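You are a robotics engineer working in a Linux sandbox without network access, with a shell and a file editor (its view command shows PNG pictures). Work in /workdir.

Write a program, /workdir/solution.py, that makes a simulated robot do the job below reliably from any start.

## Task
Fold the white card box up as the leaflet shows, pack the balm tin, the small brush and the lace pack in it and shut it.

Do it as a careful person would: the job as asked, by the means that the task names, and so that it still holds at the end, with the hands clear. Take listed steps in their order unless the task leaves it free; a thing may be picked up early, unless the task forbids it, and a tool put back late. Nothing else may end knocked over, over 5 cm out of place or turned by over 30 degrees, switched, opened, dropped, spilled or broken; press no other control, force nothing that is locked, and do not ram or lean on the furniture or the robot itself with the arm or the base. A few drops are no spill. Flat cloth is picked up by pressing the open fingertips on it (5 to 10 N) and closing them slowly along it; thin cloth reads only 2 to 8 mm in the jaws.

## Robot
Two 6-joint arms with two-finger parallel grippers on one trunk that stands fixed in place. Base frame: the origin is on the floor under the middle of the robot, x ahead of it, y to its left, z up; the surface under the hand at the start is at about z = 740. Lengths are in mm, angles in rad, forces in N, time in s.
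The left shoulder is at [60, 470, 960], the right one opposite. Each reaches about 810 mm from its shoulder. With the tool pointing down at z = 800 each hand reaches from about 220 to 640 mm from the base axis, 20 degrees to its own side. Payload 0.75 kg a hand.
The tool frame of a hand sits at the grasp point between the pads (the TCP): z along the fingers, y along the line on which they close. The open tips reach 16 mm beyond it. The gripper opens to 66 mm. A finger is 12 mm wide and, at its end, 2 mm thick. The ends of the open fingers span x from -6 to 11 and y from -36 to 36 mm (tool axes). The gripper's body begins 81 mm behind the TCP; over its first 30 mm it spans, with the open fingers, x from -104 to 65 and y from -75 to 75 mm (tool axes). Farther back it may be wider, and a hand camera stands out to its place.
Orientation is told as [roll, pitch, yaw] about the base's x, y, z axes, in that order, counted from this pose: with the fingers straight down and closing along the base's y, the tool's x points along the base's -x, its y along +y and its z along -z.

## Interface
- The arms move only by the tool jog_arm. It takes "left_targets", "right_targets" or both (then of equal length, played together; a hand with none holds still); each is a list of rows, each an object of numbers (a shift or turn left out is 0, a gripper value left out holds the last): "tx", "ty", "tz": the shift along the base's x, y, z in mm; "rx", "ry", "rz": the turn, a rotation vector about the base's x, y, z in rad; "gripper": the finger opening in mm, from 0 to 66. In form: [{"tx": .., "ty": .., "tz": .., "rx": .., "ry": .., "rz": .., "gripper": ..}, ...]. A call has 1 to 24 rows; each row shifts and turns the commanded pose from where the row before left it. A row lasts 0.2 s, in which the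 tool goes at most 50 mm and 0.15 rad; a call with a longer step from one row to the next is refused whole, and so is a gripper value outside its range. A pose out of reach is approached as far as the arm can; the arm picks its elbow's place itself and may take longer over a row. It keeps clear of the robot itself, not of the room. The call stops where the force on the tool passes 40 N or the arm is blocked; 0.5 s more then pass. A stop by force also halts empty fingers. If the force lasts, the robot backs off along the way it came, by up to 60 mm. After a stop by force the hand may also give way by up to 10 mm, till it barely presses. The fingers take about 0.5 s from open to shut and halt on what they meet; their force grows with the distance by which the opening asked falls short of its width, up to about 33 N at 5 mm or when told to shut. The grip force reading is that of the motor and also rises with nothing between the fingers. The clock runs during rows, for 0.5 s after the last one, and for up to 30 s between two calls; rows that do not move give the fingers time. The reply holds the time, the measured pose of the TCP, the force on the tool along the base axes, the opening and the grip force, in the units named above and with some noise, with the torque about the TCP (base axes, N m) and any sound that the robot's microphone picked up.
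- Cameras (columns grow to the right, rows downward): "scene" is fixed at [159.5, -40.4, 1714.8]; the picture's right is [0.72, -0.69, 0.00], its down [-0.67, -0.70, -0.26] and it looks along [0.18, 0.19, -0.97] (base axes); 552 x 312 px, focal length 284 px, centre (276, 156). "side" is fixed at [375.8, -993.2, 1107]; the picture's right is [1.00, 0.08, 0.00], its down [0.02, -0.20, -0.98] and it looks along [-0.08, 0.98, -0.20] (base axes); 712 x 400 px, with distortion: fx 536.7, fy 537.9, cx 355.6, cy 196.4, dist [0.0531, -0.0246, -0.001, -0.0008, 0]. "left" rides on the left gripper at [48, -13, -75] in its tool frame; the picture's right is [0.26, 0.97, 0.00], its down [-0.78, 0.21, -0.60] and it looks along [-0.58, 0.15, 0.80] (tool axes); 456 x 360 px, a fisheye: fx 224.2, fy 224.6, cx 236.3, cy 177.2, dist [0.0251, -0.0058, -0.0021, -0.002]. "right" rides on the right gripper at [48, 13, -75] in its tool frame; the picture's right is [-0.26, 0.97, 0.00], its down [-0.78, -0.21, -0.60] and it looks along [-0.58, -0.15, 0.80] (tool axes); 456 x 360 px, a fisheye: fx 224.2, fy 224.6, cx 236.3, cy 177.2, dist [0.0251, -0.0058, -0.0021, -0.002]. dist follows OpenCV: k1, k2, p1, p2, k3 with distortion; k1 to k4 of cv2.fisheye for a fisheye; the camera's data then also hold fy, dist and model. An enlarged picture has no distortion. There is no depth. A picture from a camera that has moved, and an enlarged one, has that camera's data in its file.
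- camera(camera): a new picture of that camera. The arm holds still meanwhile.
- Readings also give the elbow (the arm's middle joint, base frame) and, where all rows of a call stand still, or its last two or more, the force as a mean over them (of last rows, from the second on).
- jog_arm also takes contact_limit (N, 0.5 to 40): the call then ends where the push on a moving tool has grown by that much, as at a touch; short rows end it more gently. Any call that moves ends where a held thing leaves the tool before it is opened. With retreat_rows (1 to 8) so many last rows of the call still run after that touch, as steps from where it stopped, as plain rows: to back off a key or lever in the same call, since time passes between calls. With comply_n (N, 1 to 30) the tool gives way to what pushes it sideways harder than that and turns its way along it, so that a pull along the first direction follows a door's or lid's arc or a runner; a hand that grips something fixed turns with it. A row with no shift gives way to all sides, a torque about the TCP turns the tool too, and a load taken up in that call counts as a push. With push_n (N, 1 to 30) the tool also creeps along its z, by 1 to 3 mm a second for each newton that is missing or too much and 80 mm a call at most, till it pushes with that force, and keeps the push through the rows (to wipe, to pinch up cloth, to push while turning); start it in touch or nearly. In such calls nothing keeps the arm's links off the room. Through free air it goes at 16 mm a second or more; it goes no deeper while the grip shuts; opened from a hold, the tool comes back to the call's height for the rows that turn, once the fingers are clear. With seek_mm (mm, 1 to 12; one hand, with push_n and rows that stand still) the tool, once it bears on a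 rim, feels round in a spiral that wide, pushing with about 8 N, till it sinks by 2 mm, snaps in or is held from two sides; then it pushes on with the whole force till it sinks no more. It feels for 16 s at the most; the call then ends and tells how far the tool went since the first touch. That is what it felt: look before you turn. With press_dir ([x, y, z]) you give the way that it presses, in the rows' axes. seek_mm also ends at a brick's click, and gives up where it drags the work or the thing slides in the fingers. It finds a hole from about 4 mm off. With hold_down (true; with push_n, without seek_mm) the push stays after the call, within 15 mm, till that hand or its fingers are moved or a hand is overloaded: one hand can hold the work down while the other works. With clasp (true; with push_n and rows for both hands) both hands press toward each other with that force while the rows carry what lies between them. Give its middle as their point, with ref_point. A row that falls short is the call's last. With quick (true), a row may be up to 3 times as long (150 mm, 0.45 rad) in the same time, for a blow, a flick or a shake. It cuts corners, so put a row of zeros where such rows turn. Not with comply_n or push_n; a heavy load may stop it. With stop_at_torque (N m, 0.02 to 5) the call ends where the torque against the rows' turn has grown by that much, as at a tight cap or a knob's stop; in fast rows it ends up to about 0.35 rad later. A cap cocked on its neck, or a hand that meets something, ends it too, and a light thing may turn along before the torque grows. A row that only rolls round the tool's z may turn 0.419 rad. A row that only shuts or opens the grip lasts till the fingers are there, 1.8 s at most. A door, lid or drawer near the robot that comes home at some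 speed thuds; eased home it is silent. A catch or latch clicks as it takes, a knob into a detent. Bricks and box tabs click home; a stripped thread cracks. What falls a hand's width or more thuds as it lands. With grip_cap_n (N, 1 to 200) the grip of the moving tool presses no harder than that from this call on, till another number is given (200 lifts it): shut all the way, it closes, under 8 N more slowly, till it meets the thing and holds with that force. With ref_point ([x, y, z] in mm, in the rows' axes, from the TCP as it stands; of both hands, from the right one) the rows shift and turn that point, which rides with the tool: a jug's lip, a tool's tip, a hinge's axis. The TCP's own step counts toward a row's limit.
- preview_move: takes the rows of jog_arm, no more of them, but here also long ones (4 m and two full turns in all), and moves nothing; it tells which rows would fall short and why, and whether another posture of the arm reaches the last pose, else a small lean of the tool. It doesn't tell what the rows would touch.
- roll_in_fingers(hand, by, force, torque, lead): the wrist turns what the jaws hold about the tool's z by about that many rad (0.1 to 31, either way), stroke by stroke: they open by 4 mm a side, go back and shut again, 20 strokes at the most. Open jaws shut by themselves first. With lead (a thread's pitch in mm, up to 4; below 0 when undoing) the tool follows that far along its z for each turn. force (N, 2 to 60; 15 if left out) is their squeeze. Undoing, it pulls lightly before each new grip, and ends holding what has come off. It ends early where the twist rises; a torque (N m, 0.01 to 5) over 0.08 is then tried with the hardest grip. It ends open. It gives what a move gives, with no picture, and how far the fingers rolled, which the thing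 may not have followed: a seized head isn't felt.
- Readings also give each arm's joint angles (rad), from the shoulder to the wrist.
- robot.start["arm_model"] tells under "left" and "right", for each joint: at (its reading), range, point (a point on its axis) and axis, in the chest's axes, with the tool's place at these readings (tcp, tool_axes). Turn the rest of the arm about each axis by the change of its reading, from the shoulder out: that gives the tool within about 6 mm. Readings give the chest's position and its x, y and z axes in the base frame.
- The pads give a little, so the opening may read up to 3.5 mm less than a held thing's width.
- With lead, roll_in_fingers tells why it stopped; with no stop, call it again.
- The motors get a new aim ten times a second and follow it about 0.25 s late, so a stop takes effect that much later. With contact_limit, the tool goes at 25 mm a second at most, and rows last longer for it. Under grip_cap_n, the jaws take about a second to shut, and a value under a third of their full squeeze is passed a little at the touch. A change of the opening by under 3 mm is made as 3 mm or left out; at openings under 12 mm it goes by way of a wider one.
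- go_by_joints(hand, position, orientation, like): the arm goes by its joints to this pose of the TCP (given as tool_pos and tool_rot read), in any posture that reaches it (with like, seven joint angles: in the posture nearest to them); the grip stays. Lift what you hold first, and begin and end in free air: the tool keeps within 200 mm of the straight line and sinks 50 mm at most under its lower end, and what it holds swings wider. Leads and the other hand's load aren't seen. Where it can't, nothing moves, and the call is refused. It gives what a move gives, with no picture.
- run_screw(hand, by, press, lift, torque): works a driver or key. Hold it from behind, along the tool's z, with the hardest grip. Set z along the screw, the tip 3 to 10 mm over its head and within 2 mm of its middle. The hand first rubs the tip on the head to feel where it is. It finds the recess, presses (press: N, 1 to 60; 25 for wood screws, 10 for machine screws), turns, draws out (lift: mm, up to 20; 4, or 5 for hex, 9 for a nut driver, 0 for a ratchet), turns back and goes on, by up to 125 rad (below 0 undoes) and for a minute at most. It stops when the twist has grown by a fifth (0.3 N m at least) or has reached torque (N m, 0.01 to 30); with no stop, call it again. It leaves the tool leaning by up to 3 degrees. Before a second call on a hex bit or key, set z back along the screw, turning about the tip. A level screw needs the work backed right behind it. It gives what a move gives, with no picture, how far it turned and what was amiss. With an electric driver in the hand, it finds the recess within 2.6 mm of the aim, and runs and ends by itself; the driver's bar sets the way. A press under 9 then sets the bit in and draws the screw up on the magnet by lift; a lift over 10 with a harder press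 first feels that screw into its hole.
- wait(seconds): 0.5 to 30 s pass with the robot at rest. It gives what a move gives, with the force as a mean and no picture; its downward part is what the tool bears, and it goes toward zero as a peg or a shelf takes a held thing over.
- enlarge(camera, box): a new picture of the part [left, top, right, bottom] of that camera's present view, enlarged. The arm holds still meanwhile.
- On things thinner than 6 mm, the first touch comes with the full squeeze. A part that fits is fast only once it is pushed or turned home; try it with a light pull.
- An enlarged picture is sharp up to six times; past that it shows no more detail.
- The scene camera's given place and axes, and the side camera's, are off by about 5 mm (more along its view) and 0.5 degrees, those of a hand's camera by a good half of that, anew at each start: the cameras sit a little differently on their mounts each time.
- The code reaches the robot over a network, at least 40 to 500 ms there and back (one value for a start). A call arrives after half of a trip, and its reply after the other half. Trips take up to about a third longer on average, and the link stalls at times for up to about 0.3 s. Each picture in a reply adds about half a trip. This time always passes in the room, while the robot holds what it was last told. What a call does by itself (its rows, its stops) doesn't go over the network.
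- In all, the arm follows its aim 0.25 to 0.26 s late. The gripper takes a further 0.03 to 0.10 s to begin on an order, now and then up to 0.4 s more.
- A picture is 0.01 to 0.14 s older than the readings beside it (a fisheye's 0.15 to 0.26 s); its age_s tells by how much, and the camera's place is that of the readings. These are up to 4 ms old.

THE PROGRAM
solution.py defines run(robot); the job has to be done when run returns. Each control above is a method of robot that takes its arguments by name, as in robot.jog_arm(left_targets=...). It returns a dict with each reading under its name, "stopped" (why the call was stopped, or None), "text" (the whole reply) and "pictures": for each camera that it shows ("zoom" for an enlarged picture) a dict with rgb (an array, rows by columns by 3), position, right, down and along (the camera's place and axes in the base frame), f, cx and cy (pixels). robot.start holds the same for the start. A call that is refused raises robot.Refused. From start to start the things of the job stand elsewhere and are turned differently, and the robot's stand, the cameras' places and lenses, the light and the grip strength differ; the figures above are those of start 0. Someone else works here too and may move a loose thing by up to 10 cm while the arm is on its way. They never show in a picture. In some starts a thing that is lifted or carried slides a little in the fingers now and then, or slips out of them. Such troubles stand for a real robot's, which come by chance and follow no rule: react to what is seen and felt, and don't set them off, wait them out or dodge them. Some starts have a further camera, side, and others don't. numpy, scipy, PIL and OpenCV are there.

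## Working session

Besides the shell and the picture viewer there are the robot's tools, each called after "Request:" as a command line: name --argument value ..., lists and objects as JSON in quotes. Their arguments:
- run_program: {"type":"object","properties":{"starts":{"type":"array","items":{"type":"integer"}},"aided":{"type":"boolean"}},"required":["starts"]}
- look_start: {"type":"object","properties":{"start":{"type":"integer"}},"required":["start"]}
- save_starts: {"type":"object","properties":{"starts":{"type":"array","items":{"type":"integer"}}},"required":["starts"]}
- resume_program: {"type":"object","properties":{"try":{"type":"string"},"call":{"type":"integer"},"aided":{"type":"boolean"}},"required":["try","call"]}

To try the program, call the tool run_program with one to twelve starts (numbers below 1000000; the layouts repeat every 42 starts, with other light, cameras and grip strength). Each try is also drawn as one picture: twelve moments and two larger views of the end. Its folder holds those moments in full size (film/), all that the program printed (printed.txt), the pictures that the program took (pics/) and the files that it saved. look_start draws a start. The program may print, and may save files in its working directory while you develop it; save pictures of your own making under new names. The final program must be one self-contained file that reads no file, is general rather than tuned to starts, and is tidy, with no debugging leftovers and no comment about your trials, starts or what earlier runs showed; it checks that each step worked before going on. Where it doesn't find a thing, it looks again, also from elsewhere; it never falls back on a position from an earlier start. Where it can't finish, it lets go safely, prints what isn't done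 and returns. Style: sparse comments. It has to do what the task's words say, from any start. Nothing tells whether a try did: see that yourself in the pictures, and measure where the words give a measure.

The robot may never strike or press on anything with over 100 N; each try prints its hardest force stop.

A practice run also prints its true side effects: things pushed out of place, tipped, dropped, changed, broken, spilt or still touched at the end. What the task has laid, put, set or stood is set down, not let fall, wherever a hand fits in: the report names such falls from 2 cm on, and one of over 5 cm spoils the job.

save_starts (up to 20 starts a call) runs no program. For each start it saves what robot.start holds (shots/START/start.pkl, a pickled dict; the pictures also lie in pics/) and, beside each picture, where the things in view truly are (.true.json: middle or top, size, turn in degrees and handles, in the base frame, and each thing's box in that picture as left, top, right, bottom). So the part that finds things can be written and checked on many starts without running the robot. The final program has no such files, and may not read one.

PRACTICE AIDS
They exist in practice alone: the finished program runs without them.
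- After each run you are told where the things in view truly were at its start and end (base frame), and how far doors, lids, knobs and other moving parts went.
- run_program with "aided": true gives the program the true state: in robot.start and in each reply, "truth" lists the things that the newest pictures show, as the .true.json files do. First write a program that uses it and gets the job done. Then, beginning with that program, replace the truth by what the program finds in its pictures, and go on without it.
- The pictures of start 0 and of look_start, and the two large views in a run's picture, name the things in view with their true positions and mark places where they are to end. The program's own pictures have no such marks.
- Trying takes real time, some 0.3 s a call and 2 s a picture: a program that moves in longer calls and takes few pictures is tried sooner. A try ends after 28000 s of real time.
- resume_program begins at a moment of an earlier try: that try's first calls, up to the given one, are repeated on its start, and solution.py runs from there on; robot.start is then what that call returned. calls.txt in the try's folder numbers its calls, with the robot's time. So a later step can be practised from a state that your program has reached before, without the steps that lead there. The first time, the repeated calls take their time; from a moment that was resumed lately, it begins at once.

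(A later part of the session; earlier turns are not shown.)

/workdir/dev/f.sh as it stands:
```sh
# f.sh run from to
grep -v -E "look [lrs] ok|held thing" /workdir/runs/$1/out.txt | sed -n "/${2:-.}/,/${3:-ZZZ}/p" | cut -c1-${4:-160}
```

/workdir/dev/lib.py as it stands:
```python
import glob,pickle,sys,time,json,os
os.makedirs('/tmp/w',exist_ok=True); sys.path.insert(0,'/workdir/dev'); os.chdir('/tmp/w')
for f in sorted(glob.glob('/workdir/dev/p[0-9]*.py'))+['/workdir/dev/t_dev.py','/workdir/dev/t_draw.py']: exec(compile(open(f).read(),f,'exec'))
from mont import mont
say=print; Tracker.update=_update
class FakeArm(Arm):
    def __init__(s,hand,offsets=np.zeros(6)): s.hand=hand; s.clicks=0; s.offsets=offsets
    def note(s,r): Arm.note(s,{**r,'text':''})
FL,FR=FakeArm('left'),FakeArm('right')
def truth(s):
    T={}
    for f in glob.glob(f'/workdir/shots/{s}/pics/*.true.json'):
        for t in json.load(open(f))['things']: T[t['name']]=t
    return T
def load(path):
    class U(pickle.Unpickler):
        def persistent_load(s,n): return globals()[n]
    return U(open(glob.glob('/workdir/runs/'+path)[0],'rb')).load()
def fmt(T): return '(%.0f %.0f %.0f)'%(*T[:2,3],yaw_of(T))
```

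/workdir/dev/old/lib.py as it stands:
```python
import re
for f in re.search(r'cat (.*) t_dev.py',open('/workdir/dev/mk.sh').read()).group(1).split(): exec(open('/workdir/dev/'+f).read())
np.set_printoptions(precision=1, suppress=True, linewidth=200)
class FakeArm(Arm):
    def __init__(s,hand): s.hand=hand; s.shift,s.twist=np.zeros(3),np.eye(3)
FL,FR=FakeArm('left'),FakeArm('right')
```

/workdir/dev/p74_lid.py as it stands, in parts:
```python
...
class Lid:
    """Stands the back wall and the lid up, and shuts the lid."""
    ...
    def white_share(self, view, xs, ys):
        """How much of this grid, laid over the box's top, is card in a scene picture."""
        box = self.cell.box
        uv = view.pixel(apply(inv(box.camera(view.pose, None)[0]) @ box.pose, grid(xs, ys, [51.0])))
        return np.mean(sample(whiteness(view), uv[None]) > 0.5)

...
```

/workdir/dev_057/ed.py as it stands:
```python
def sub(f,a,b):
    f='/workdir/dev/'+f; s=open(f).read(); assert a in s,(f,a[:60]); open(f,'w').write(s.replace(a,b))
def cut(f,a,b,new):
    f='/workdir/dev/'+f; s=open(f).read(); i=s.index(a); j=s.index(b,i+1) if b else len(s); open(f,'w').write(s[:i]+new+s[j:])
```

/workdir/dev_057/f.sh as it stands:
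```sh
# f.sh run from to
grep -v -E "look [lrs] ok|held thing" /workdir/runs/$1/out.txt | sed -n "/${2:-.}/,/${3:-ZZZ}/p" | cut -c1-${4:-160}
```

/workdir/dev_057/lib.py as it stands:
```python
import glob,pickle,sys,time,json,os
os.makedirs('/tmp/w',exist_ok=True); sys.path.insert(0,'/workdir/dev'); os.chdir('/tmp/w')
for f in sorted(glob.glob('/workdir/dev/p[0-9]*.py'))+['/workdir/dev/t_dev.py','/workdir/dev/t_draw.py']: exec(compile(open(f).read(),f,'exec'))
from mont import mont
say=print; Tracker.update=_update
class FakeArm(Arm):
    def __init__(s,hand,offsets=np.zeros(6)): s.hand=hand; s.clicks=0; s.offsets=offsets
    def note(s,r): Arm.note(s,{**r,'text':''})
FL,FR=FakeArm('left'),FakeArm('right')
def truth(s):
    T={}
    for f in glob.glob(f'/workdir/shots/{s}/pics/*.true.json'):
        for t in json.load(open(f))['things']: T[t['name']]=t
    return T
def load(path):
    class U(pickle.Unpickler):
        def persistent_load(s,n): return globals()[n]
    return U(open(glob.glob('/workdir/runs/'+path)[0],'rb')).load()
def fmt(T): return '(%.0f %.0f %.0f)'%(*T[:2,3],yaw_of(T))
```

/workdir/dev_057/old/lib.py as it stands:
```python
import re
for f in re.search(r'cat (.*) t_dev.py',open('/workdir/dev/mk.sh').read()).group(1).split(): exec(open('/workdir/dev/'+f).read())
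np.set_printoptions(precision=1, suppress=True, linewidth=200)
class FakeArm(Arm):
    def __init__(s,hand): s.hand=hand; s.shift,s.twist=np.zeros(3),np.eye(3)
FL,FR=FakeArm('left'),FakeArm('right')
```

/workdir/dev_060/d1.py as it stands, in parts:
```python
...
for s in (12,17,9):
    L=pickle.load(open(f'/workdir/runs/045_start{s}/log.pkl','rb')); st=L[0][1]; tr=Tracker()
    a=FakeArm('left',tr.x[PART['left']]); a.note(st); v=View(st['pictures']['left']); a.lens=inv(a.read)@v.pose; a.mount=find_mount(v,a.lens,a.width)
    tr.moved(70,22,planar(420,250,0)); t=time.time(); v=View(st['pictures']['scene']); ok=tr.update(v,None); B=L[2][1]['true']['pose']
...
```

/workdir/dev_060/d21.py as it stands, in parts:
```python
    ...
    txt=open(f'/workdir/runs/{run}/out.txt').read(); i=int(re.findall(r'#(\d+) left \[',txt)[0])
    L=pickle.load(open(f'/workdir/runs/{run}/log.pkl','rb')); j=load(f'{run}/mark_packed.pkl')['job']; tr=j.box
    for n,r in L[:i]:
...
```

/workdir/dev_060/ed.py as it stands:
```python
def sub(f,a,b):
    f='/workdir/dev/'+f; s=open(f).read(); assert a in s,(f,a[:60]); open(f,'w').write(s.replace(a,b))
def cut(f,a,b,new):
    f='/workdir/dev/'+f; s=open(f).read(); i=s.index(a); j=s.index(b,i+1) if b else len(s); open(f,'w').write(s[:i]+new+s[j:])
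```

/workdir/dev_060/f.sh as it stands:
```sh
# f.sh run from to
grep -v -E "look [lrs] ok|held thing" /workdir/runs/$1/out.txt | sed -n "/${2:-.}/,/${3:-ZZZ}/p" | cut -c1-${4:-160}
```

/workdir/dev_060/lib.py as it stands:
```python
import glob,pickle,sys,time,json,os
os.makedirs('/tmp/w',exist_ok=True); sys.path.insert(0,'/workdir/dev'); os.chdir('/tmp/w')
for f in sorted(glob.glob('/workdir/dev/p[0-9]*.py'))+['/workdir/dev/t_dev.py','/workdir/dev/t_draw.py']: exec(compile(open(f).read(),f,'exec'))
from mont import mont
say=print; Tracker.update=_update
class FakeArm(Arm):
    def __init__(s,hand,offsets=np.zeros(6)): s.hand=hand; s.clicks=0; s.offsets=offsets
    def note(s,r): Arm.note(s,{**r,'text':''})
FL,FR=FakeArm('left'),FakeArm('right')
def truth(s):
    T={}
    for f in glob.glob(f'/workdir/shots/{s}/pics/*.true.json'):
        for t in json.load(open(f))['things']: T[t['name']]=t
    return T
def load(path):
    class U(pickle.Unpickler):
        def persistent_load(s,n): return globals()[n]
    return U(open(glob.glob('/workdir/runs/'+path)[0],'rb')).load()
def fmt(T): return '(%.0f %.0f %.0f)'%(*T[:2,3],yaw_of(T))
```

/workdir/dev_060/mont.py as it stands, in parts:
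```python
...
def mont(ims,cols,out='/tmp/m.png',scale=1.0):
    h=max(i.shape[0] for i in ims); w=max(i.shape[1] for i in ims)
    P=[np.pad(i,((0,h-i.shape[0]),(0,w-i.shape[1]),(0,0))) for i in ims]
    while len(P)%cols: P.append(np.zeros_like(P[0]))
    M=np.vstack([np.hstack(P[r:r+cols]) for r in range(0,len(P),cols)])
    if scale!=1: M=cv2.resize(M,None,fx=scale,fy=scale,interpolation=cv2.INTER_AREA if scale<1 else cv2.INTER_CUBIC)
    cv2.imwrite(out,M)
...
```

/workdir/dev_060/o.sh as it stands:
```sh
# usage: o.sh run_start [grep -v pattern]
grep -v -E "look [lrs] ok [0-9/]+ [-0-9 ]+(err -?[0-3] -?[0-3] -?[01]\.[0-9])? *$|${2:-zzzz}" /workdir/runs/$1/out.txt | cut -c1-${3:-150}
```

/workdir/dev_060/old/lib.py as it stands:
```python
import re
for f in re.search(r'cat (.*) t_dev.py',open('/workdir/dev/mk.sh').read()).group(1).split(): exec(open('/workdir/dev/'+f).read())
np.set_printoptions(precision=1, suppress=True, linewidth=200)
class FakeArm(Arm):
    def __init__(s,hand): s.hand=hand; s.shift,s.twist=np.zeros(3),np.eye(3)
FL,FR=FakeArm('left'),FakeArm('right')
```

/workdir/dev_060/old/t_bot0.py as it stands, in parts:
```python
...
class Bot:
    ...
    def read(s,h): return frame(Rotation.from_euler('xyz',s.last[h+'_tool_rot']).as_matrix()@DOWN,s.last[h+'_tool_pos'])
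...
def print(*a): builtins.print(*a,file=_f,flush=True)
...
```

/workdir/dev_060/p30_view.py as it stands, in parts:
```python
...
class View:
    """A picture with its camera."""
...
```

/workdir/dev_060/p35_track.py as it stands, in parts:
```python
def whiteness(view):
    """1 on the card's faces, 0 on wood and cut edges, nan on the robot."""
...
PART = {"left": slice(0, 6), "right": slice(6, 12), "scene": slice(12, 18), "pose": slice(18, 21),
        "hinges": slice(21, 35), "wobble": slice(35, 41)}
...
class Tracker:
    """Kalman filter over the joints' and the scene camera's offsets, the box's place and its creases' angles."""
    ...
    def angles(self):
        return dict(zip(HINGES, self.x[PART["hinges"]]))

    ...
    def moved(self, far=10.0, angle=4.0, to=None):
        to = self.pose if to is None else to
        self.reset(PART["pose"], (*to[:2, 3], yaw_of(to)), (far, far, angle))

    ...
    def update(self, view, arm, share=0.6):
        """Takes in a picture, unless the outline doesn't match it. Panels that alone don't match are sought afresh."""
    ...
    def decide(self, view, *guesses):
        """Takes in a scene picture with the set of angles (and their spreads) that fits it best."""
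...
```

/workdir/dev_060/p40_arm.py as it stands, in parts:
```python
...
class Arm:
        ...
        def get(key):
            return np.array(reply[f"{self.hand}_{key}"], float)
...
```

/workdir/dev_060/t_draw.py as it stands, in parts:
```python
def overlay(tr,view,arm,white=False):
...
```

```bash
cd /workdir/dev; for s in 30 15 18 19 23 24 25 26 27 29 31 32; do echo == $s; sh f.sh 061_start$s "MARK packed" ZZZ 260 | grep -E "backed|pushed|unpinned|beyond|STOP|seen|strip|END" | cut -c1-260; done; sh f.sh 061_start32 "MARK stood" "MARK packed"
```

```text
== 30
#1916 backed [  1.  -63.   44.7] w25.5 g0 Fz2 | lid=26 | 363 -11 741 1 0
#1921 pushed [ 0.2 56.1 56.9] w55.0 g1 Fz6 | lid=55 | 363 -11 741 1 0
#1926 unpinned [ 0.3 55.6 56.5] w55.0 g1 Fz3 |  | 363 -11 741 1 0
#1945 left, beyond 0.00 Fz 5 lid=85 flap=93 | 364 -13 741 1 0
#1963 lid seen 90 ?0.8 back=87 lid=93 flap=87 | 362 -14 741 1 0
#1966 front strip 0.00
END front=90 top=82 inner=97 back=87 lid=93 flap=87 sideR=90 fearR=90 bearR=89 wingR=88 sideL=89 fearL=90 bearL=89 wingL=95 | 362 -14 741 1 0 [-31.5  26.6  10.5] [-22.4 -24.6  11.5] [45.3 15.2 11.5]
== 15
#1902 backed [  2.3 -63.8  44.4] w25.0 g0 Fz3 |  | 381 7 741 -6 0
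#1907 pushed [ 0.2 56.8 57.6] w55.2 g0 Fz5 | lid=52 | 381 6 741 -6 0
#1912 unpinned [-1.  56.  56.9] w55.2 g1 Fz5 | lid=49 | 379 1 741 -7 0
#1931 left, beyond 0.03 Fz 8 back=87 lid=92 flap=87 sideR=89 bearR=90 | 383 1 741 -7 0
#1949 lid seen 84 ?8.9 lid=95 flap=85 sideL=90 | 375 10 741 -7 0
#1952 front strip 0.19
END front=90 top=82 inner=97 back=88 lid=95 flap=85 sideR=90 fearR=90 bearR=90 wingR=88 sideL=90 fearL=90 bearL=90 wingL=95 | 375 10 741 -7 0 [-30.2  24.5  10.5] [-31.1 -26.   11.5] [53.5 15.6 11.5]
== 18
#1771 backed [  0.7 -63.6  43.2] w25.4 g0 Fz3 |  | 377 -17 741 0 0
#1776 pushed [ 0.5 56.8 57.5] w55.1 g1 Fz4 | lid=52 | 377 -17 741 0 0
#1781 unpinned [ 0.5 56.4 57.3] w55.1 g0 Fz4 |  | 377 -17 741 0 0
#1802 left, beyond 0.00 Fz 5 back=87 lid=85 flap=92 | 379 -18 741 0 0
#1820 lid seen 91 ?0.7 lid=94 flap=86 bearR=90 | 378 -19 741 0 0
#1823 front strip 0.00
END front=90 top=81 inner=98 back=88 lid=94 flap=86 sideR=90 fearR=90 bearR=90 wingR=89 sideL=90 fearL=90 bearL=90 wingL=93 | 378 -19 741 0 0 [-32.   22.   10.5] [-27.  -28.   11.5] [49.  13.  11.5]
== 19
#1768 backed [  3.2 -62.7  46.1] w25.2 g0 Fz2 |  | 334 49 741 1 0
#1773 pushed [ 0.2 56.7 57.7] w55.0 g0 Fz5 | lid=54 | 334 49 741 1 0
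#1778 unpinned [-0.1 56.3 57.2] w55.0 g0 Fz4 |  | 334 48 741 1 0
#1795 left, beyond 0.00 Fz 4 lid=82 flap=95 bearR=90 | 334 46 741 1 0
#1813 lid seen 92 ?0.8 lid=92 flap=88 sideR=89 sideL=89 | 333 45 741 1 0
#1816 front strip 0.00
END front=90 top=76 inner=103 back=90 lid=92 flap=88 sideR=89 fearR=90 bearR=90 wingR=91 sideL=89 fearL=90 bearL=90 wingL=96 | 333 45 741 1 0 [-31.5  26.6  10.5] [-25.4 -21.6  11.5] [54.2 13.1 11.5]
== 23
#1597 backed [ -0.1 -63.2  44.4] w25.2 g0 Fz3 | lid=23 | 369 -21 741 -1 0
#1602 pushed [ 0.6 56.8 58.2] w55.1 g1 Fz5 | lid=52 | 369 -21 741 -1 0
#1607 unpinned [ 0.5 56.3 57.2] w54.7 g0 Fz5 |  | 369 -21 741 -1 0
#1626 left, beyond 0.00 Fz 5 lid=82 flap=96 | 370 -22 741 -2 0
#1644 lid seen 86 ?9.0 lid=92 flap=89 sideR=89 sideL=89 | 370 -24 741 -2 0
#1647 front strip 0.00
END front=90 top=77 inner=102 back=90 lid=92 flap=89 sideR=89 fearR=90 bearR=90 wingR=90 sideL=89 fearL=90 bearL=90 wingL=95 | 370 -24 741 -2 0 [-29.8  23.   10.5] [-31.1 -26.1  11.5] [51.6 12.8 11.5]
== 24
#2000 backed [  0.7 -63.8  43. ] w24.9 g0 Fz1 | back=90 | 348 -10 741 -9 0
#2005 pushed [ 0.7 57.4 57.8] w55.4 g1 Fz6 | lid=49 | 348 -11 741 -9 0
#2010 unpinned [ 0.5 56.9 57.3] w55.0 g1 Fz4 |  | 347 -12 741 -9 0
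#2029 left, beyond 0.00 Fz 5 back=87 lid=85 flap=92 | 348 -13 741 -9 0
#2047 lid seen 92 ?0.7 lid=94 flap=86 sideR=90 sideL=90 | 347 -14 741 -9 0
#2050 front strip 0.00
END front=90 top=76 inner=103 back=88 lid=94 flap=86 sideR=90 fearR=90 bearR=90 wingR=91 sideL=90 fearL=90 bearL=90 wingL=95 | 347 -14 741 -9 0 [-28.2  31.   10.5] [-20.2 -13.3  11.5] [54.  23.7 11.5]
== 25
#1886 backed [ -0.1 -63.2  44.7] w24.6 g0 Fz3 | bearR=90 | 367 -10 741 -1 0
#1891 pushed [ 0.3 57.5 57.5] w55.8 g1 Fz6 | lid=54 | 367 -10 741 -1 0
#1896 unpinned [-0.5 56.6 57. ] w55.4 g0 Fz5 |  | 366 -12 741 -1 0
#1914 left, beyond 0.00 Fz 6 lid=80 flap=97 | 368 -13 741 -1 0
#1932 lid seen 91 ?0.7 lid=92 flap=88 | 366 -15 741 -1 0
#1935 front strip 0.00
END front=89 top=83 inner=96 back=89 lid=92 flap=88 sideR=89 fearR=90 bearR=90 wingR=93 sideL=89 fearL=90 bearL=90 wingL=96 | 366 -15 741 -1 0 [-31.4  25.5  10.5] [-21.6 -21.4  11.5] [50.7 15.9 11.5]
== 26
#1905 backed [  1.2 -63.   44.9] w25.1 g0 Fz2 |  | 319 28 741 3 0
#1910 pushed [ 1.3 56.7 57.2] w54.6 g1 Fz4 | lid=52 | 320 26 741 3 0
#1915 unpinned [ 1.2 56.2 57.1] w54.9 g2 Fz4 |  | 319 25 741 3 0
#1936 left, beyond 0.00 Fz 4 back=88 lid=85 flap=93 | 319 23 741 3 0
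#1954 lid seen 90 ?1.1 lid=94 flap=86 | 318 22 741 3 0
#1957 front strip 0.00
END front=89 top=90 inner=89 back=88 lid=94 flap=86 sideR=90 fearR=90 bearR=90 wingR=88 sideL=90 fearL=90 bearL=89 wingL=93 | 318 22 741 3 0 [-30.9  41.7  10.5] [-12.3  -6.4  11.5] [55.7 30.1 11.5]
== 27
#1706 backed [  1.3 -65.   43. ] w24.7 g1 Fz1 |  | 370 -10 741 2 0
#1712 pushed [-1.3 56.2 55.8] w55.3 g1 Fz5 | lid=52 | 370 -10 741 2 0
#1717 unpinned [-1.2 56.1 55.9] w55.1 g1 Fz3 |  | 370 -10 741 2 0
#1738 left, beyond 0.00 Fz 5 back=88 lid=87 flap=92 | 372 -12 741 1 0
#1756 lid seen 91 ?0.7 lid=93 flap=87 | 369 -13 741 1 0
#1759 front strip 0.00
END front=90 top=75 inner=104 back=88 lid=93 flap=87 sideR=89 fearR=90 bearR=92 wingR=91 sideL=89 fearL=90 bearL=90 wingL=95 | 369 -13 741 1 0 [-30.5  30.5  10.5] [-24.3 -19.6  11.5] [50.4 20.1 11.5]
== 29
#1918 backed [ -2.  -63.2  43.4] w24.8 g0 Fz3 | lid=24 | 370 -1 741 0 0
#1923 pushed [-0.7 56.8 57.2] w54.7 g1 Fz5 | lid=53 | 370 -1 741 0 0
#1928 unpinned [-0.6 56.6 56.9] w54.7 g0 Fz5 |  | 370 -1 741 0 0
#1945 left, beyond 0.00 Fz 4 back=88 lid=86 flap=92 | 370 -1 741 0 0
#1959 lid seen 36 ?2.8 lid=93 flap=87 sideR=90 bearR=89 sideL=89 | 369 -3 741 -1 0
#1978 backed [ -0.2 -64.1  42. ] w24.5 g0 Fz2 |  | 369 -3 741 -1 0
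#1982 pushed [ 0.4 56.7 57.5] w55.4 g0 Fz3 |  | 369 -3 741 -1 0
#1987 unpinned [ 0.6 56.2 57.7] w55.4 g0 Fz2 |  | 369 -3 741 -1 0
#2004 left, beyond 0.00 Fz 2  | 369 -5 741 -1 0
#2022 lid seen 91 ?0.8  | 368 -5 741 -1 0
#2025 front strip 0.00
END front=90 top=83 inner=96 back=88 lid=94 flap=86 sideR=90 fearR=90 bearR=90 wingR=89 sideL=90 fearL=90 bearL=90 wingL=93 | 368 -5 741 -1 0 [-26.4  25.5  10.5] [-27.5 -31.5  11.5] [48.8 11.9 11.5]
== 31
#1928 backed [  1.8 -63.1  45.9] w25.5 g0 Fz2 |  | 393 14 741 -7 0
#1933 pushed [-0.2 56.1 57.8] w55.2 g1 Fz5 | back=90 lid=52 | 393 12 741 -7 0
#1938 unpinned [-0.1 55.9 57.5] w55.2 g1 Fz4 |  | 393 11 741 -7 0
#1958 left, beyond 0.00 Fz 3 back=87 lid=85 flap=92 | 392 11 741 -7 0
#1976 lid seen 90 ?0.7 lid=93 flap=86 | 392 9 741 -7 0
#1979 front strip 0.00
END front=90 top=79 inner=100 back=88 lid=93 flap=86 sideR=89 fearR=90 bearR=90 wingR=90 sideL=89 fearL=90 bearL=89 wingL=95 | 392 9 741 -7 0 [-32.4  26.2  10.5] [-28.  -26.6  11.5] [46.3 16.8 11.5]
== 32
#1809 backed [  0.9 -64.8  43.6] w25.2 g0 Fz2 |  | 364 -12 741 -1 0
#1814 pushed [-0.1 56.5 57. ] w55.4 g1 Fz5 | lid=52 | 363 -12 741 -1 0
#1819 unpinned [-0.  56.2 56.8] w55.4 g0 Fz4 |  | 363 -12 741 -1 0
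#1837 left, beyond 0.00 Fz 6 lid=84 flap=94 | 364 -13 741 -1 0
#1851 lid seen 38 ?3.1 back=89 lid=93 flap=87 | 364 -13 741 -1 0
#1870 backed [  0.3 -64.9  41.6] w25.2 g0 Fz-1 |  | 364 -13 741 -1 0
#1875 pushed [ 0.5 56.5 56.4] w55.1 g1 Fz0 |  | 364 -13 741 -1 0
#1880 unpinned [ 0.8 56.3 56.5] w55.1 g0 Fz1 |  | 364 -13 741 -1 0
#1900 left, beyond 0.00 Fz 2  | 365 -17 741 -2 0
#1914 lid seen 38 ?3.1  | 365 -17 741 -2 0
#1935 backed [  1.2 -64.   44.1] w25.2 g0 Fz0 |  | 365 -17 741 -2 0
#1939 pushed [ 0.5 56.6 57.5] w54.7 g0 Fz3 |  | 365 -18 741 -2 0
#1944 unpinned [ 0.8 56.1 57.3] w54.7 g0 Fz2 |  | 365 -19 741 -2 0
#1961 left, beyond 0.00 Fz 2  | 365 -21 741 -2 0
#1979 lid seen 91 ?0.7  | 365 -22 741 -2 0
#1982 front strip 0.00
END front=89 top=85 inner=94 back=88 lid=94 flap=86 sideR=90 fearR=90 bearR=89 wingR=90 sideL=90 fearL=90 bearL=89 wingL=94 | 365 -22 741 -2 0 [-31.   28.9  10.5] [-23.2 -22.8  11.5] [49.2 23.7 11.5]
MARK stood 1632
#1635 small brush cost 1.1
#1677 small brush [-22.7 -19.4  11.5] 1.0
#1680 lace pack cost 9.4
#1729 lace pack [-30.4  23.5  10.5] -178.0
#1732 balm tin cost 2.5
#1772 balm tin [48.7 18.9 11.5] -141.0
MARK packed 1775
```

View /workdir/runs/061_start32/film.png

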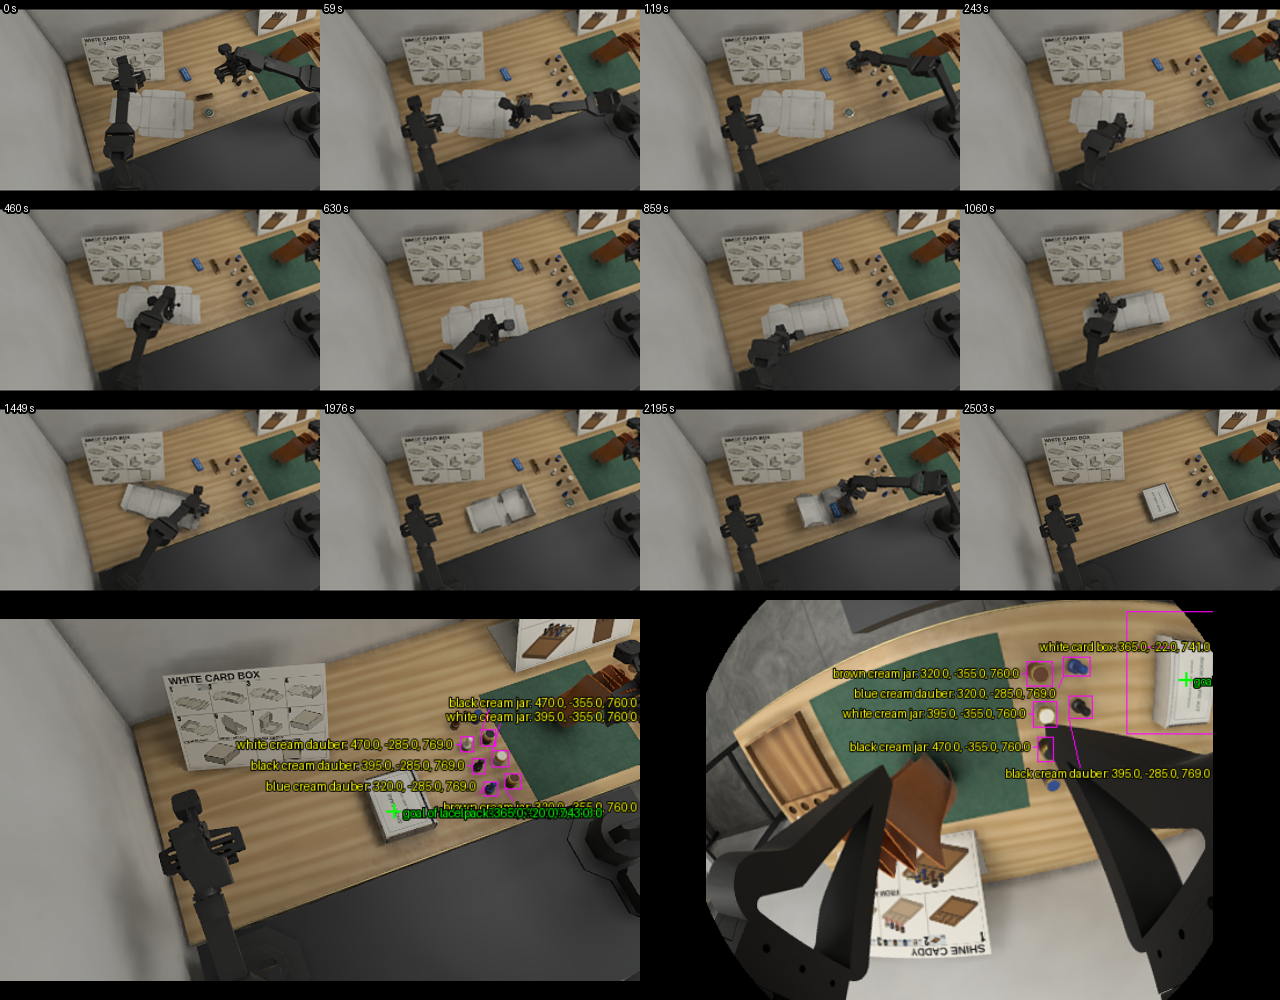

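```bash
cd /workdir/dev; grep -A14 "^#1837" ../runs/061_start32/out.txt | cut -c1-150; grep -A12 "^#1945 left" ../runs/061_start29/out.txt | cut -c1-150; cat > d36.py <<'E'
exec(open('lib.py').read())
ims=[]
for run in sorted(glob.glob('/workdir/runs/061_*')):
    j=load(run.split('/')[-1]+'/mark_packed.pkl')['job']; L=pickle.load(open(run+'/log.pkl','rb'))
    txt=open(run+'/out.txt').read().split('\n'); out=[]
    for i in [int(l.split()[0][1:]) for l in txt if 'left, beyond' in l]:
        k=next(k for k in range(i+1,i+30) if L[k][0]=='enlarge' and 'fit' in L[k][1]); r=L[k][1]
        v=View(r['pictures']['zoom']); j.box.x[:]=r['fit'][0][0]; place=L[i-40][1].get('x',None)
        j.box.moved(1,1,r['true']['pose']); l=Lid(j)
        out.append('%d:%.3f'%(k,l.white_share(v, np.arange(-74, 75, 4.0), np.arange(-52, 61, 4.0))))
        if run[-2:] in('29','32') and len(ims)<6: ims.append(cv2.resize(v.rgb[:,:,::-1],(552,312))); ims.append(cv2.resize((np.clip(whiteness(v),0,1)*255).astype(np.uint8)[...,None].repeat(3,2),(552,312)))
    print(run[-7:],out)
mont(ims,2,scale=1)
E
python3 d36.py; grep -n "def whiteness" -A16 p*.py
```

```text
#1837 left, beyond 0.00 Fz 6 lid=84 flap=94 | 364 -13 741 -1 0
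#1851 look s ok 246/340 err 2 -1 -1 back 78/89?1 lid 50/93?3 flap 60/87?10 fearR 80/90?1 bearR 82/90?1 fearL 79/90?1
#1851 look s BAD 124/485 err -2 2 -0 back 54/89?10 lid 18/93?9 flap 60/87?10 fearR 80/90?1 bearR 81/90?1 fearL 79/90?1
#1851 look s ok 231/327 err 2 -2 -1 fearR 80/90?1 bearR 82/90?1 fearL 79/90?1
#1851 look s ok 247/341 err 3 -2 -1 back 78/89?1 lid 50/93?3 flap 60/87?10 fearR 80/90?1 bearR 82/90?1 fearL 79/90?1
#1851 look s BAD 125/486 err -2 2 -0 back 54/89?10 lid 18/93?9 flap 60/87?10 fearR 80/90?1 bearR 82/90?1 fearL 79/90?1
#1851 look s ok 231/328 err 2 -2 -1 fearR 80/90?1 bearR 82/90?1 fearL 79/90?1
#1851 lid seen 38 ?3.1 back=89 lid=93 flap=87 | 364 -13 741 -1 0
#1855 look r ok 89/127 err 1 -2 -1 back 78/89?1 lid 49/93?1 flap 55/87?2 fearR 80/90?1 bearR 82/90?1 fearL 79/90?1
#1861 pinned [  0.9 -64.8  41.5] w25.2 g0 Fz-2 |  | 364 -13 741 -1 0
#1869 upright [ 1.4 78.1 57.7] w22.3 g0 Fz3 |  | 364 -13 741 -1 0
#1870 backed [  0.3 -64.9  41.6] w25.2 g0 Fz-1 |  | 364 -13 741 -1 0
#1875 pushed [ 0.5 56.5 56.4] w55.1 g1 Fz0 |  | 364 -13 741 -1 0
#1880 unpinned [ 0.8 56.3 56.5] w55.1 g0 Fz1 |  | 364 -13 741 -1 0
#1887 tucked [  0.1 -49.1  84.9] w0.0 g17 Fz3 |  | 365 -16 741 -2 0
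#1945 left, beyond 0.00 Fz 4 back=88 lid=86 flap=92 | 370 -1 741 0 0
#1959 look s ok 226/306 err 5 4 1 back 80/87?1 lid 46/93?3 flap 61/87?10 fearR 80/90?1 fearL 80/90?1
#1959 look s BAD 134/333 err 2 6 2 back 54/87?10 lid 18/93?9 flap 60/87?10 fearR 80/90?1 fearL 80/90?1
#1959 look s ok 184/266 err -1 4 1 fearR 80/90?1 fearL 80/90?1
#1959 look s ok 226/304 err 5 4 1 back 80/87?1 lid 46/93?3 flap 61/87?10 fearR 80/90?1 fearL 80/90?1
#1959 look s BAD 136/338 err 2 6 2 back 54/87?10 lid 18/93?9 flap 60/87?10 fearR 80/90?1 fearL 80/90?1
#1959 look s ok 156/246 err -1 4 1 fearR 80/90?1 fearL 80/90?1
#1959 lid seen 36 ?2.8 lid=93 flap=87 sideR=90 bearR=89 sideL=89 | 369 -3 741 -1 0
#1963 look r ok 82/123 err 4 4 1 back 80/87?1 lid 45/93?1 flap 58/87?1 fearR 80/90?1 fearL 80/90?1
#1969 pinned [  0.4 -64.6  42.1] w24.5 g0 Fz2 |  | 369 -3 741 -1 0
#1977 upright [ 1.3 76.2 57.7] w21.6 g0 Fz2 |  | 369 -3 741 -1 0
#1978 backed [ -0.2 -64.1  42. ] w24.5 g0 Fz2 |  | 369 -3 741 -1 0
#1982 pushed [ 0.4 56.7 57.5] w55.4 g0 Fz3 |  | 369 -3 741 -1 0
start15 ['1945:0.998']
start18 ['1816:0.986']
start19 ['1809:1.000']
start23 ['1640:1.000']
start24 ['2043:0.984']
start25 ['1928:0.991']
start26 ['1950:1.000']
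start27 ['1752:1.000']
start29 ['1959:1.000', '2018:1.000']
start30 ['1959:1.000']
start31 ['1972:0.998']
start32 ['1851:0.996', '1914:0.998', '1975:0.999']
p35_track.py:1:def whiteness(view):
p35_track.py-2-    """1 on the card's faces, 0 on wood and cut edges, nan on the robot."""
p35_track.py-3-    warm = (view.colour[..., 0] - view.colour[..., 2]) / (view.grey + 6)
p35_track.py-4-    level = np.percentile(view.grey, 90)
p35_track.py-5-    white = np.percentile(warm[view.grey > 0.6 * level], 8) + 0.04
p35_track.py-6-    shade = view.grey / (cv2.morphologyEx(view.grey, cv2.MORPH_CLOSE, disc(5)) + 1)
p35_track.py-7-    image = (1 - (warm - white) / 0.45).clip(0, 1) * ((shade - 0.35) / 0.55).clip(0, 1)
p35_track.py-8-    dark = (view.grey < 0.36 * level) & ((warm < white + 0.25) | (view.grey < 0.15 * level))
p35_track.py-9-    image[cv2.dilate(cv2.morphologyEx(dark.astype(np.uint8), cv2.MORPH_OPEN, disc(3)), disc(2)) > 0] = np.nan
p35_track.py-10-    return image.astype(np.float32)
p35_track.py-11-
p35_track.py-12-
p35_track.py-13-class Evidence:
p35_track.py-14-    """For each direction and pixel, how much speaks for an end of the card near by."""
p35_track.py-15-
p35_track.py-16-    def __init__(self, view):
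p35_track.py-17-        self.view, self.white, self.layers, steps = view, whiteness(view), {}, []/workdir/dev/d36.py:11: RuntimeWarning: invalid value encountered in cast
  if run[-2:] in('29','32') and len(ims)<6: ims.append(cv2.resize(v.rgb[:,:,::-1],(552,312))); ims.append(cv2.resize((np.clip(whiteness(v),0,1)*255).astype(np.uint8)[...,None].repeat(3,2),(552,312)))
```

View /tmp/m.png

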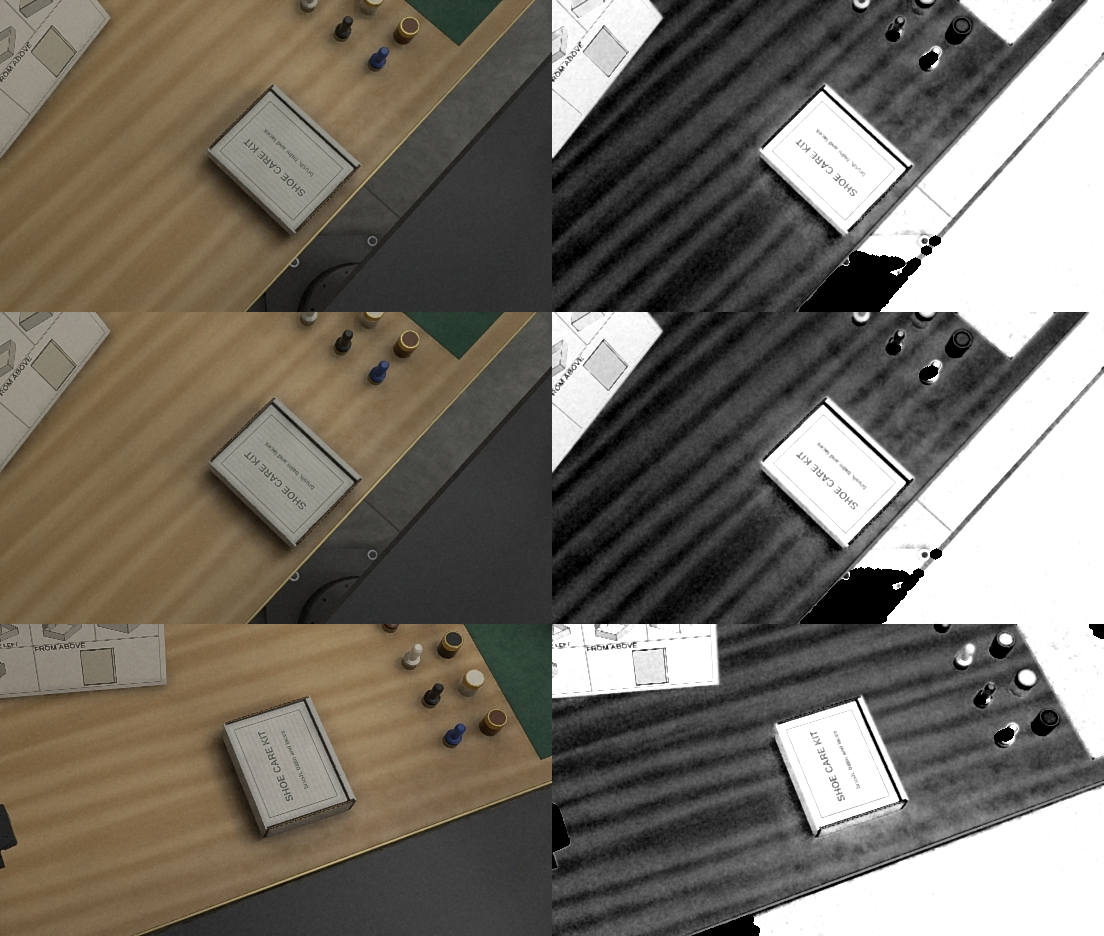

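```bash
cd /workdir/dev; sed -n '/^class Tracker/,$p' p35_track.py; sed -n '/^def card_points/,/^def /p' p20_blank.py
```

```text
class Tracker:
    """Kalman filter over the joints' and the scene camera's offsets, the box's place and its creases' angles."""

    def __init__(self):
        self.x = np.zeros(41)
        self.cov = np.diag(np.r_[JOINT_DOUBT, JOINT_DOUBT, 5, 5, 8, [0.009] * 3, [1] * 3, [0.3] * 14, [1] * 6] ** 2)

    @property
    def pose(self):
        return planar(*self.x[PART["pose"]], TABLE + HALF)

    @property
    def angles(self):
        return dict(zip(HINGES, self.x[PART["hinges"]]))

    def doubt(self, name):
        i = PART["hinges"].start + HINGES.index(name)
        return np.sqrt(self.cov[i, i])

    def reset(self, part, value, spread):
        self.x[part], self.cov[part], self.cov[:, part] = value, 0, 0
        self.cov[part, part] = np.diag(np.square(spread))

    def expect(self, name, angle, spread):
        i = PART["hinges"].start + HINGES.index(name)
        self.reset(slice(i, i + 1), angle, [spread])

    def moved(self, far=10.0, angle=4.0, to=None):
        to = self.pose if to is None else to
        self.reset(PART["pose"], (*to[:2, 3], yaw_of(to)), (far, far, angle))

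    def shaken(self, names, spread):
        for name in names:
            self.expect(name, self.angles[name], np.hypot(self.doubt(name), spread))

    def camera(self, given, arm):
        """The camera's true frame, and how it shifts and turns with each entry of the state."""
        moves = np.zeros((6, len(self.x)))
        if arm is None:
            offset = self.x[PART["scene"]]
            T = frame(rot(offset[3:]) @ given[:3, :3], given[:3, 3] + offset[:3])
            centres = [("scene", T[:3, 3])]
        else:
            T, centres = arm.true(given @ inv(arm.lens)) @ arm.mount, []
            _, axes, points = chain(arm.hand, arm.joints + arm.offsets)
            moves[:, PART[arm.hand]] = np.vstack([np.cross(points, axes).T, axes.T])
        wobble, pivot = self.x[PART["wobble"]], apply(T, 100 * EZ)
        for part, centre in centres + [("wobble", pivot)]:
            moves[:, PART[part]] = np.block([[np.eye(3), np.cross(centre, np.eye(3)).T], [np.zeros((3, 3)), np.eye(3)]])
        spin = np.radians(1) * np.r_[np.cross(self.pose[:3, 3], EZ), EZ]
        moves[:, PART["pose"]] = -np.c_[np.eye(6)[:, :2], spin]
        return frame(p=wobble[:3]) @ about(rot(wobble[3:]), pivot) @ T, moves

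    def search_pose(self, evidence, camera, spread):
        view = evidence.view
        mm = np.linalg.norm(camera[:3, 3] - self.pose[:3, 3]) / view.focal[0]
        firm = np.ones(len(NAMES), bool)
        for name in HINGES:
            firm[carried_by(name)] &= self.doubt(name) < 8
        reach, start = 2.5 * spread, self.x[PART["pose"]].copy()
        while True:
            step = max(reach[0] / 12, 2.5 * mm)
            C = inv(camera) @ self.pose
            *border, panel = card_borders(panel_frames(self.angles), inv(C)[:3, 3], view.focal[0])
            P, along, off = (v[firm[panel]][::2] for v in border)
            shifts = grid(*[np.arange(-reach[0], reach[0] + 1, step)] * 2, [0])
            best = (-np.inf,)
            for yaw in np.arange(-reach[2], reach[2] + 0.1, step / 3):
                place = self.x[PART["pose"]] + yaw * EZ
                C = inv(camera) @ planar(*place, TABLE + HALF)
                uv = view.pixel(apply(C, P) + (shifts @ camera[:3, :3])[:, None])
                score = evidence.score(uv, view.normals(C, P, along, off)[1], int(np.clip(0.8 * step / mm, 2, 12)))
                score = score - 0.2 * (((place + shifts - start) / spread) ** 2).sum(1)
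                best = max(best, (score.max(), *(place + shifts[score.argmax()])))
            self.x[PART["pose"]] = best[1:]
            if step <= 2.5 * mm:
                return
            reach = 1.6 * vec(step, step, step / 3)

    def search_hinges(self, evidence, camera):
        loose = [name for name in HINGES if self.doubt(name) > 3]
        view, C, start = evidence.view, inv(camera) @ self.pose, self.angles
        for name in loose * (2 if len(loose) > 1 else 1):
            scores, spread = [], self.doubt(name)
            for angle in np.arange(max(-15 if "ear" in name else -1, start[name] - 3 * spread), min(115, start[name] + 3 * spread), 2.5):
                border = card_borders(panel_frames({**self.angles, name: angle}), inv(C)[:3, 3], view.focal[0])
                score = evidence.score(*view.normals(C, *border[:3]))
                scores.append((score - 0.3 * ((angle - start[name]) / spread) ** 2, angle))
            self.x[PART["hinges"].start + HINGES.index(name)] = max(scores, default=(0, start[name]))[1]

    def measure(self, view, white, camera, moves, reach):
        """Distances from the model's borders to the picture's, and how the state changes them."""
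        frames, C = panel_frames(self.angles), inv(camera) @ self.pose
        P, along, off, panel = card_borders(frames, inv(C)[:3, 3], view.focal[0])
        uv, n = view.normals(C, P, along, off)
        steps = np.arange(-reach - 2, reach + 2.01, 0.5)
        profile = sum(sample(white, (uv + k * n[:, ::-1] * (1, -1))[:, None] + steps[:, None] * n[:, None])
                      for k in (-1.5, 0, 1.5)) / 3
        drop, at = profile[:, :-5] - profile[:, 5:], steps[:-5] + 1.25
        open_to_view = view.inside(uv, 4) & ~np.isnan(drop[:, abs(at) < 2]).any(1)
        drop = np.nan_to_num(drop)
        best = (drop.clip(0, 0.6) * np.exp(-0.5 * (at / reach) ** 2) + 0.2 * drop).argmax(1)
        weight = drop.clip(0) ** 3 * (abs(at - at[best][:, None]) < 1.6) + 1e-9
        found = open_to_view & (drop[np.arange(len(P)), best] > 0.2)
        W = apply(self.pose, P)
        g = np.stack([((view.pixel(apply(inv(camera), W + 0.01 * e)) - uv) * n).sum(1) * 100 for e in np.eye(3)], 1)
        A = -np.hstack([g, np.cross(W, g)]) @ moves
        for k, name in enumerate(HINGES):
            F, (_, point, axis, _) = self.pose @ frames[k + 1], PANELS[name]
            swing = np.cross(F[:3, :3] @ vec(*axis, 0), W - apply(F, (*point, 0)))
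            A[:, PART["hinges"].start + k] = np.isin(panel, carried_by(name)) * (swing * g).sum(1) * np.radians(1)
        return A[found], (weight @ at / weight.sum(1))[found], panel[found], panel[open_to_view]

    def fit(self, evidence, arm):
        """The state and its covariance fitted to a picture, with each panel's matched and visible border points."""
        view, before = evidence.view, self.x.copy()
        camera, moves = self.camera(view.pose, arm)
        spread = np.sqrt(np.diag(moves @ self.cov @ moves.T))
        lever = np.c_[np.eye(3), np.cross(np.eye(3), self.pose[:3, 3]).T] @ moves
        far = np.sqrt(np.diag(lever @ self.cov @ lever.T)[:2].max())
        rough = np.degrees(spread[3:5].max()) > 1
        if far > 2.5:
            self.search_pose(evidence, camera, vec(far, far, np.degrees(spread[5])))
        self.search_hinges(evidence, camera)
        trust = inv(self.cov)
        for reach in (24, 16, 10, 7) * int(rough) + (5, 4, 3, 2):
            A, y, found, visible = self.measure(view, evidence.white, *self.camera(view.pose, arm), reach)
            change = np.zeros(len(before))
            for k in range(5):
                scale = max(0.7, reach / (1.5 + k))
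                weight = 1 / (2.5 * scale * (1 + ((y - A @ change) / scale) ** 2)) ** 2
                H = A.T @ (A * weight[:, None]) + trust
                change = np.linalg.solve(H, A.T @ (weight * y) - trust @ (self.x - before))
            self.x += change
        fitted, self.x[:] = self.x.copy(), before
        return fitted, inv(H), *(np.bincount(p, minlength=len(NAMES)) for p in (found[abs(y - A @ change) < 1.2], visible))

    def update(self, view, arm, share=0.6):
        """Takes in a picture, unless the outline doesn't match it. Panels that alone don't match are sought afresh."""
        self.reset(PART["wobble"], 0, vec(0.6, 0.6, 0.6, 0.004, 0.004, 0.004))
        evidence, before = Evidence(view), (self.x.copy(), self.cov.copy())
        best = _, _, matched, visible = self.fit(evidence, arm)
        astray = [n for n in HINGES if n != "top" and matched[INDEX[n]] < 0.45 * visible[INDEX[n]] - 3]
        if 0 < len(astray) < 5:
            for name in astray:
                self.expect(name, self.angles[name], 12 if name[:3] in ("sid", "fro") else 35)
            again = self.fit(evidence, arm)
            if again[2].sum() > matched.sum() + 6 and (again[3] - again[2]).sum() < (visible - matched).sum() - 6:
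                best = again
        self.matched, self.visible = best[2:]
        good = self.matched.sum() >= max(35, (share - 0.1 * (self.angles["front"] > 80)) * self.visible.sum())
        good &= max(best[0][PART["hinges"]][HINGES.index(name)] for name in ("back", "front", "sideL", "sideR")) < 102
        self.x[:], self.cov = best[:2] if good else before
        return good

    def decide(self, view, *guesses):
        """Takes in a scene picture with the set of angles (and their spreads) that fits it best."""
        before, results = (self.x.copy(), self.cov.copy()), []
        for guess in guesses:
            self.x[:], self.cov = before[0], before[1].copy()
            for name, (angle, spread) in guess.items():
                self.expect(name, angle, spread)
            good = self.update(view, None)
            results.append((good, good * (2 * self.matched.sum() - self.visible.sum()), self.x.copy(), self.cov))
        good, _, self.x[:], self.cov = max(results, key=lambda result: result[:2])
        return good


def card_points(angles, step=6.0):
    """Points all over the panels, in the box frame."""
    P = grid(np.arange(-140, 141, step), np.arange(-174, 295, step), [0.0])
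    P, panel = P[label_at(P) < 255], label_at(P)[label_at(P) < 255]
    return placed(panel_frames(angles), np.r_[P, CUT_EDGES[0]], np.r_[P, CUT_EDGES[0]], np.r_[panel, CUT_EDGES[2]])[0]


def first_hit(frames, eye, points, *skip):
```

```bash
cd /workdir/dev; cat > /tmp/e.py <<'E'
exec(open('/workdir/dev/ed.py').read())
sub('p35_track.py','def decide(self, view, *guesses):\n        """Takes in a scene picture','def decide(self, view, arm, *guesses):\n        """Takes in a picture')
sub('p35_track.py','            good = self.update(view, None)\n            results','            good = self.update(view, arm)\n            results')
E
python3 /tmp/e.py; grep -n "decide(" p*.py; cat > d37.py <<'E'
exec(open('lib.py').read())
ims=[]
G=[{"back": (88, 1), "lid": (90, 4), "flap": (87, 3)},{"back": (88, 1), "lid": (72, 4), "flap": (100, 6)},{"back": (78, 6), "lid": (48, 6), "flap": (60, 10)}]
for run in sorted(glob.glob('/workdir/runs/061_*')):
    L=pickle.load(open(run+'/log.pkl','rb'))
    k=max(k for k in range(len(L)) if L[k][0]=='camera' and 'fit' in L[k][1] and L[k][1]['fit'][2]); r=L[k][1]
    v=View(list(r['pictures'].values())[0]); out=[]
    for g in G:
        tr=Tracker(); tr.x[:]=r['fit'][0][0]; tr.cov=r['fit'][0][1].copy(); a=r['fit'][2]
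        arm=FakeArm(a[0],tr.x[PART[a[0]]]); arm.joints,arm.lens,arm.mount=a[1:]
        ok=tr.decide(v,arm,g); out.append('%d %d/%d=%d (%.0f %.0f)'%(ok,tr.matched.sum(),tr.visible.sum(),2*tr.matched.sum()-tr.visible.sum(),tr.angles['back'],tr.angles['lid']))
        if g is G[0]: ims.append(cv2.resize(overlay(tr,v,arm),(456,360),interpolation=cv2.INTER_AREA))
    print(run[-7:],a[0],out)
mont(ims[:8],4,scale=0.8)
E
python3 d37.py
```

```text
p35_track.py:196:    def decide(self, view, arm, *guesses):
p74_lid.py:226:            if box.decide(above, *guesses) and (
start15 left ['1 124/168=80 (88 91)', '1 124/170=78 (88 92)', '0 73/224=-78 (78 48)']
start18 right ['1 178/244=112 (88 93)', '1 180/244=116 (88 93)', '0 104/289=-81 (78 48)']
start19 left ['1 187/253=121 (89 93)', '1 186/252=120 (89 93)', '0 134/339=-71 (78 48)']
start23 right ['1 118/202=34 (89 91)', '0 169/279=59 (88 72)', '0 54/284=-176 (78 48)']
start24 left ['1 170/233=107 (88 93)', '0 116/233=-1 (88 72)', '0 102/254=-50 (78 48)']
start25 right ['1 171/237=105 (89 92)', '0 204/276=132 (88 72)', '0 161/351=-29 (78 48)']
start26 left ['1 111/158=64 (88 93)', '1 101/142=60 (87 94)', '0 65/290=-160 (78 48)']
start27 right ['1 166/240=92 (88 92)', '1 166/241=91 (88 92)', '0 153/355=-49 (78 48)']
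start29 left ['1 191/238=144 (87 94)', '1 192/237=147 (87 94)', '1 189/237=141 (87 95)']
start30 right ['1 170/230=110 (88 93)', '1 170/230=110 (88 93)', '1 171/229=113 (87 93)']
start31 left ['1 179/210=148 (87 93)', '1 194/225=163 (87 93)', '1 150/236=64 (86 85)']
start32 right ['1 179/241=117 (88 93)', '1 171/255=87 (87 77)', '0 114/300=-72 (78 48)']
```

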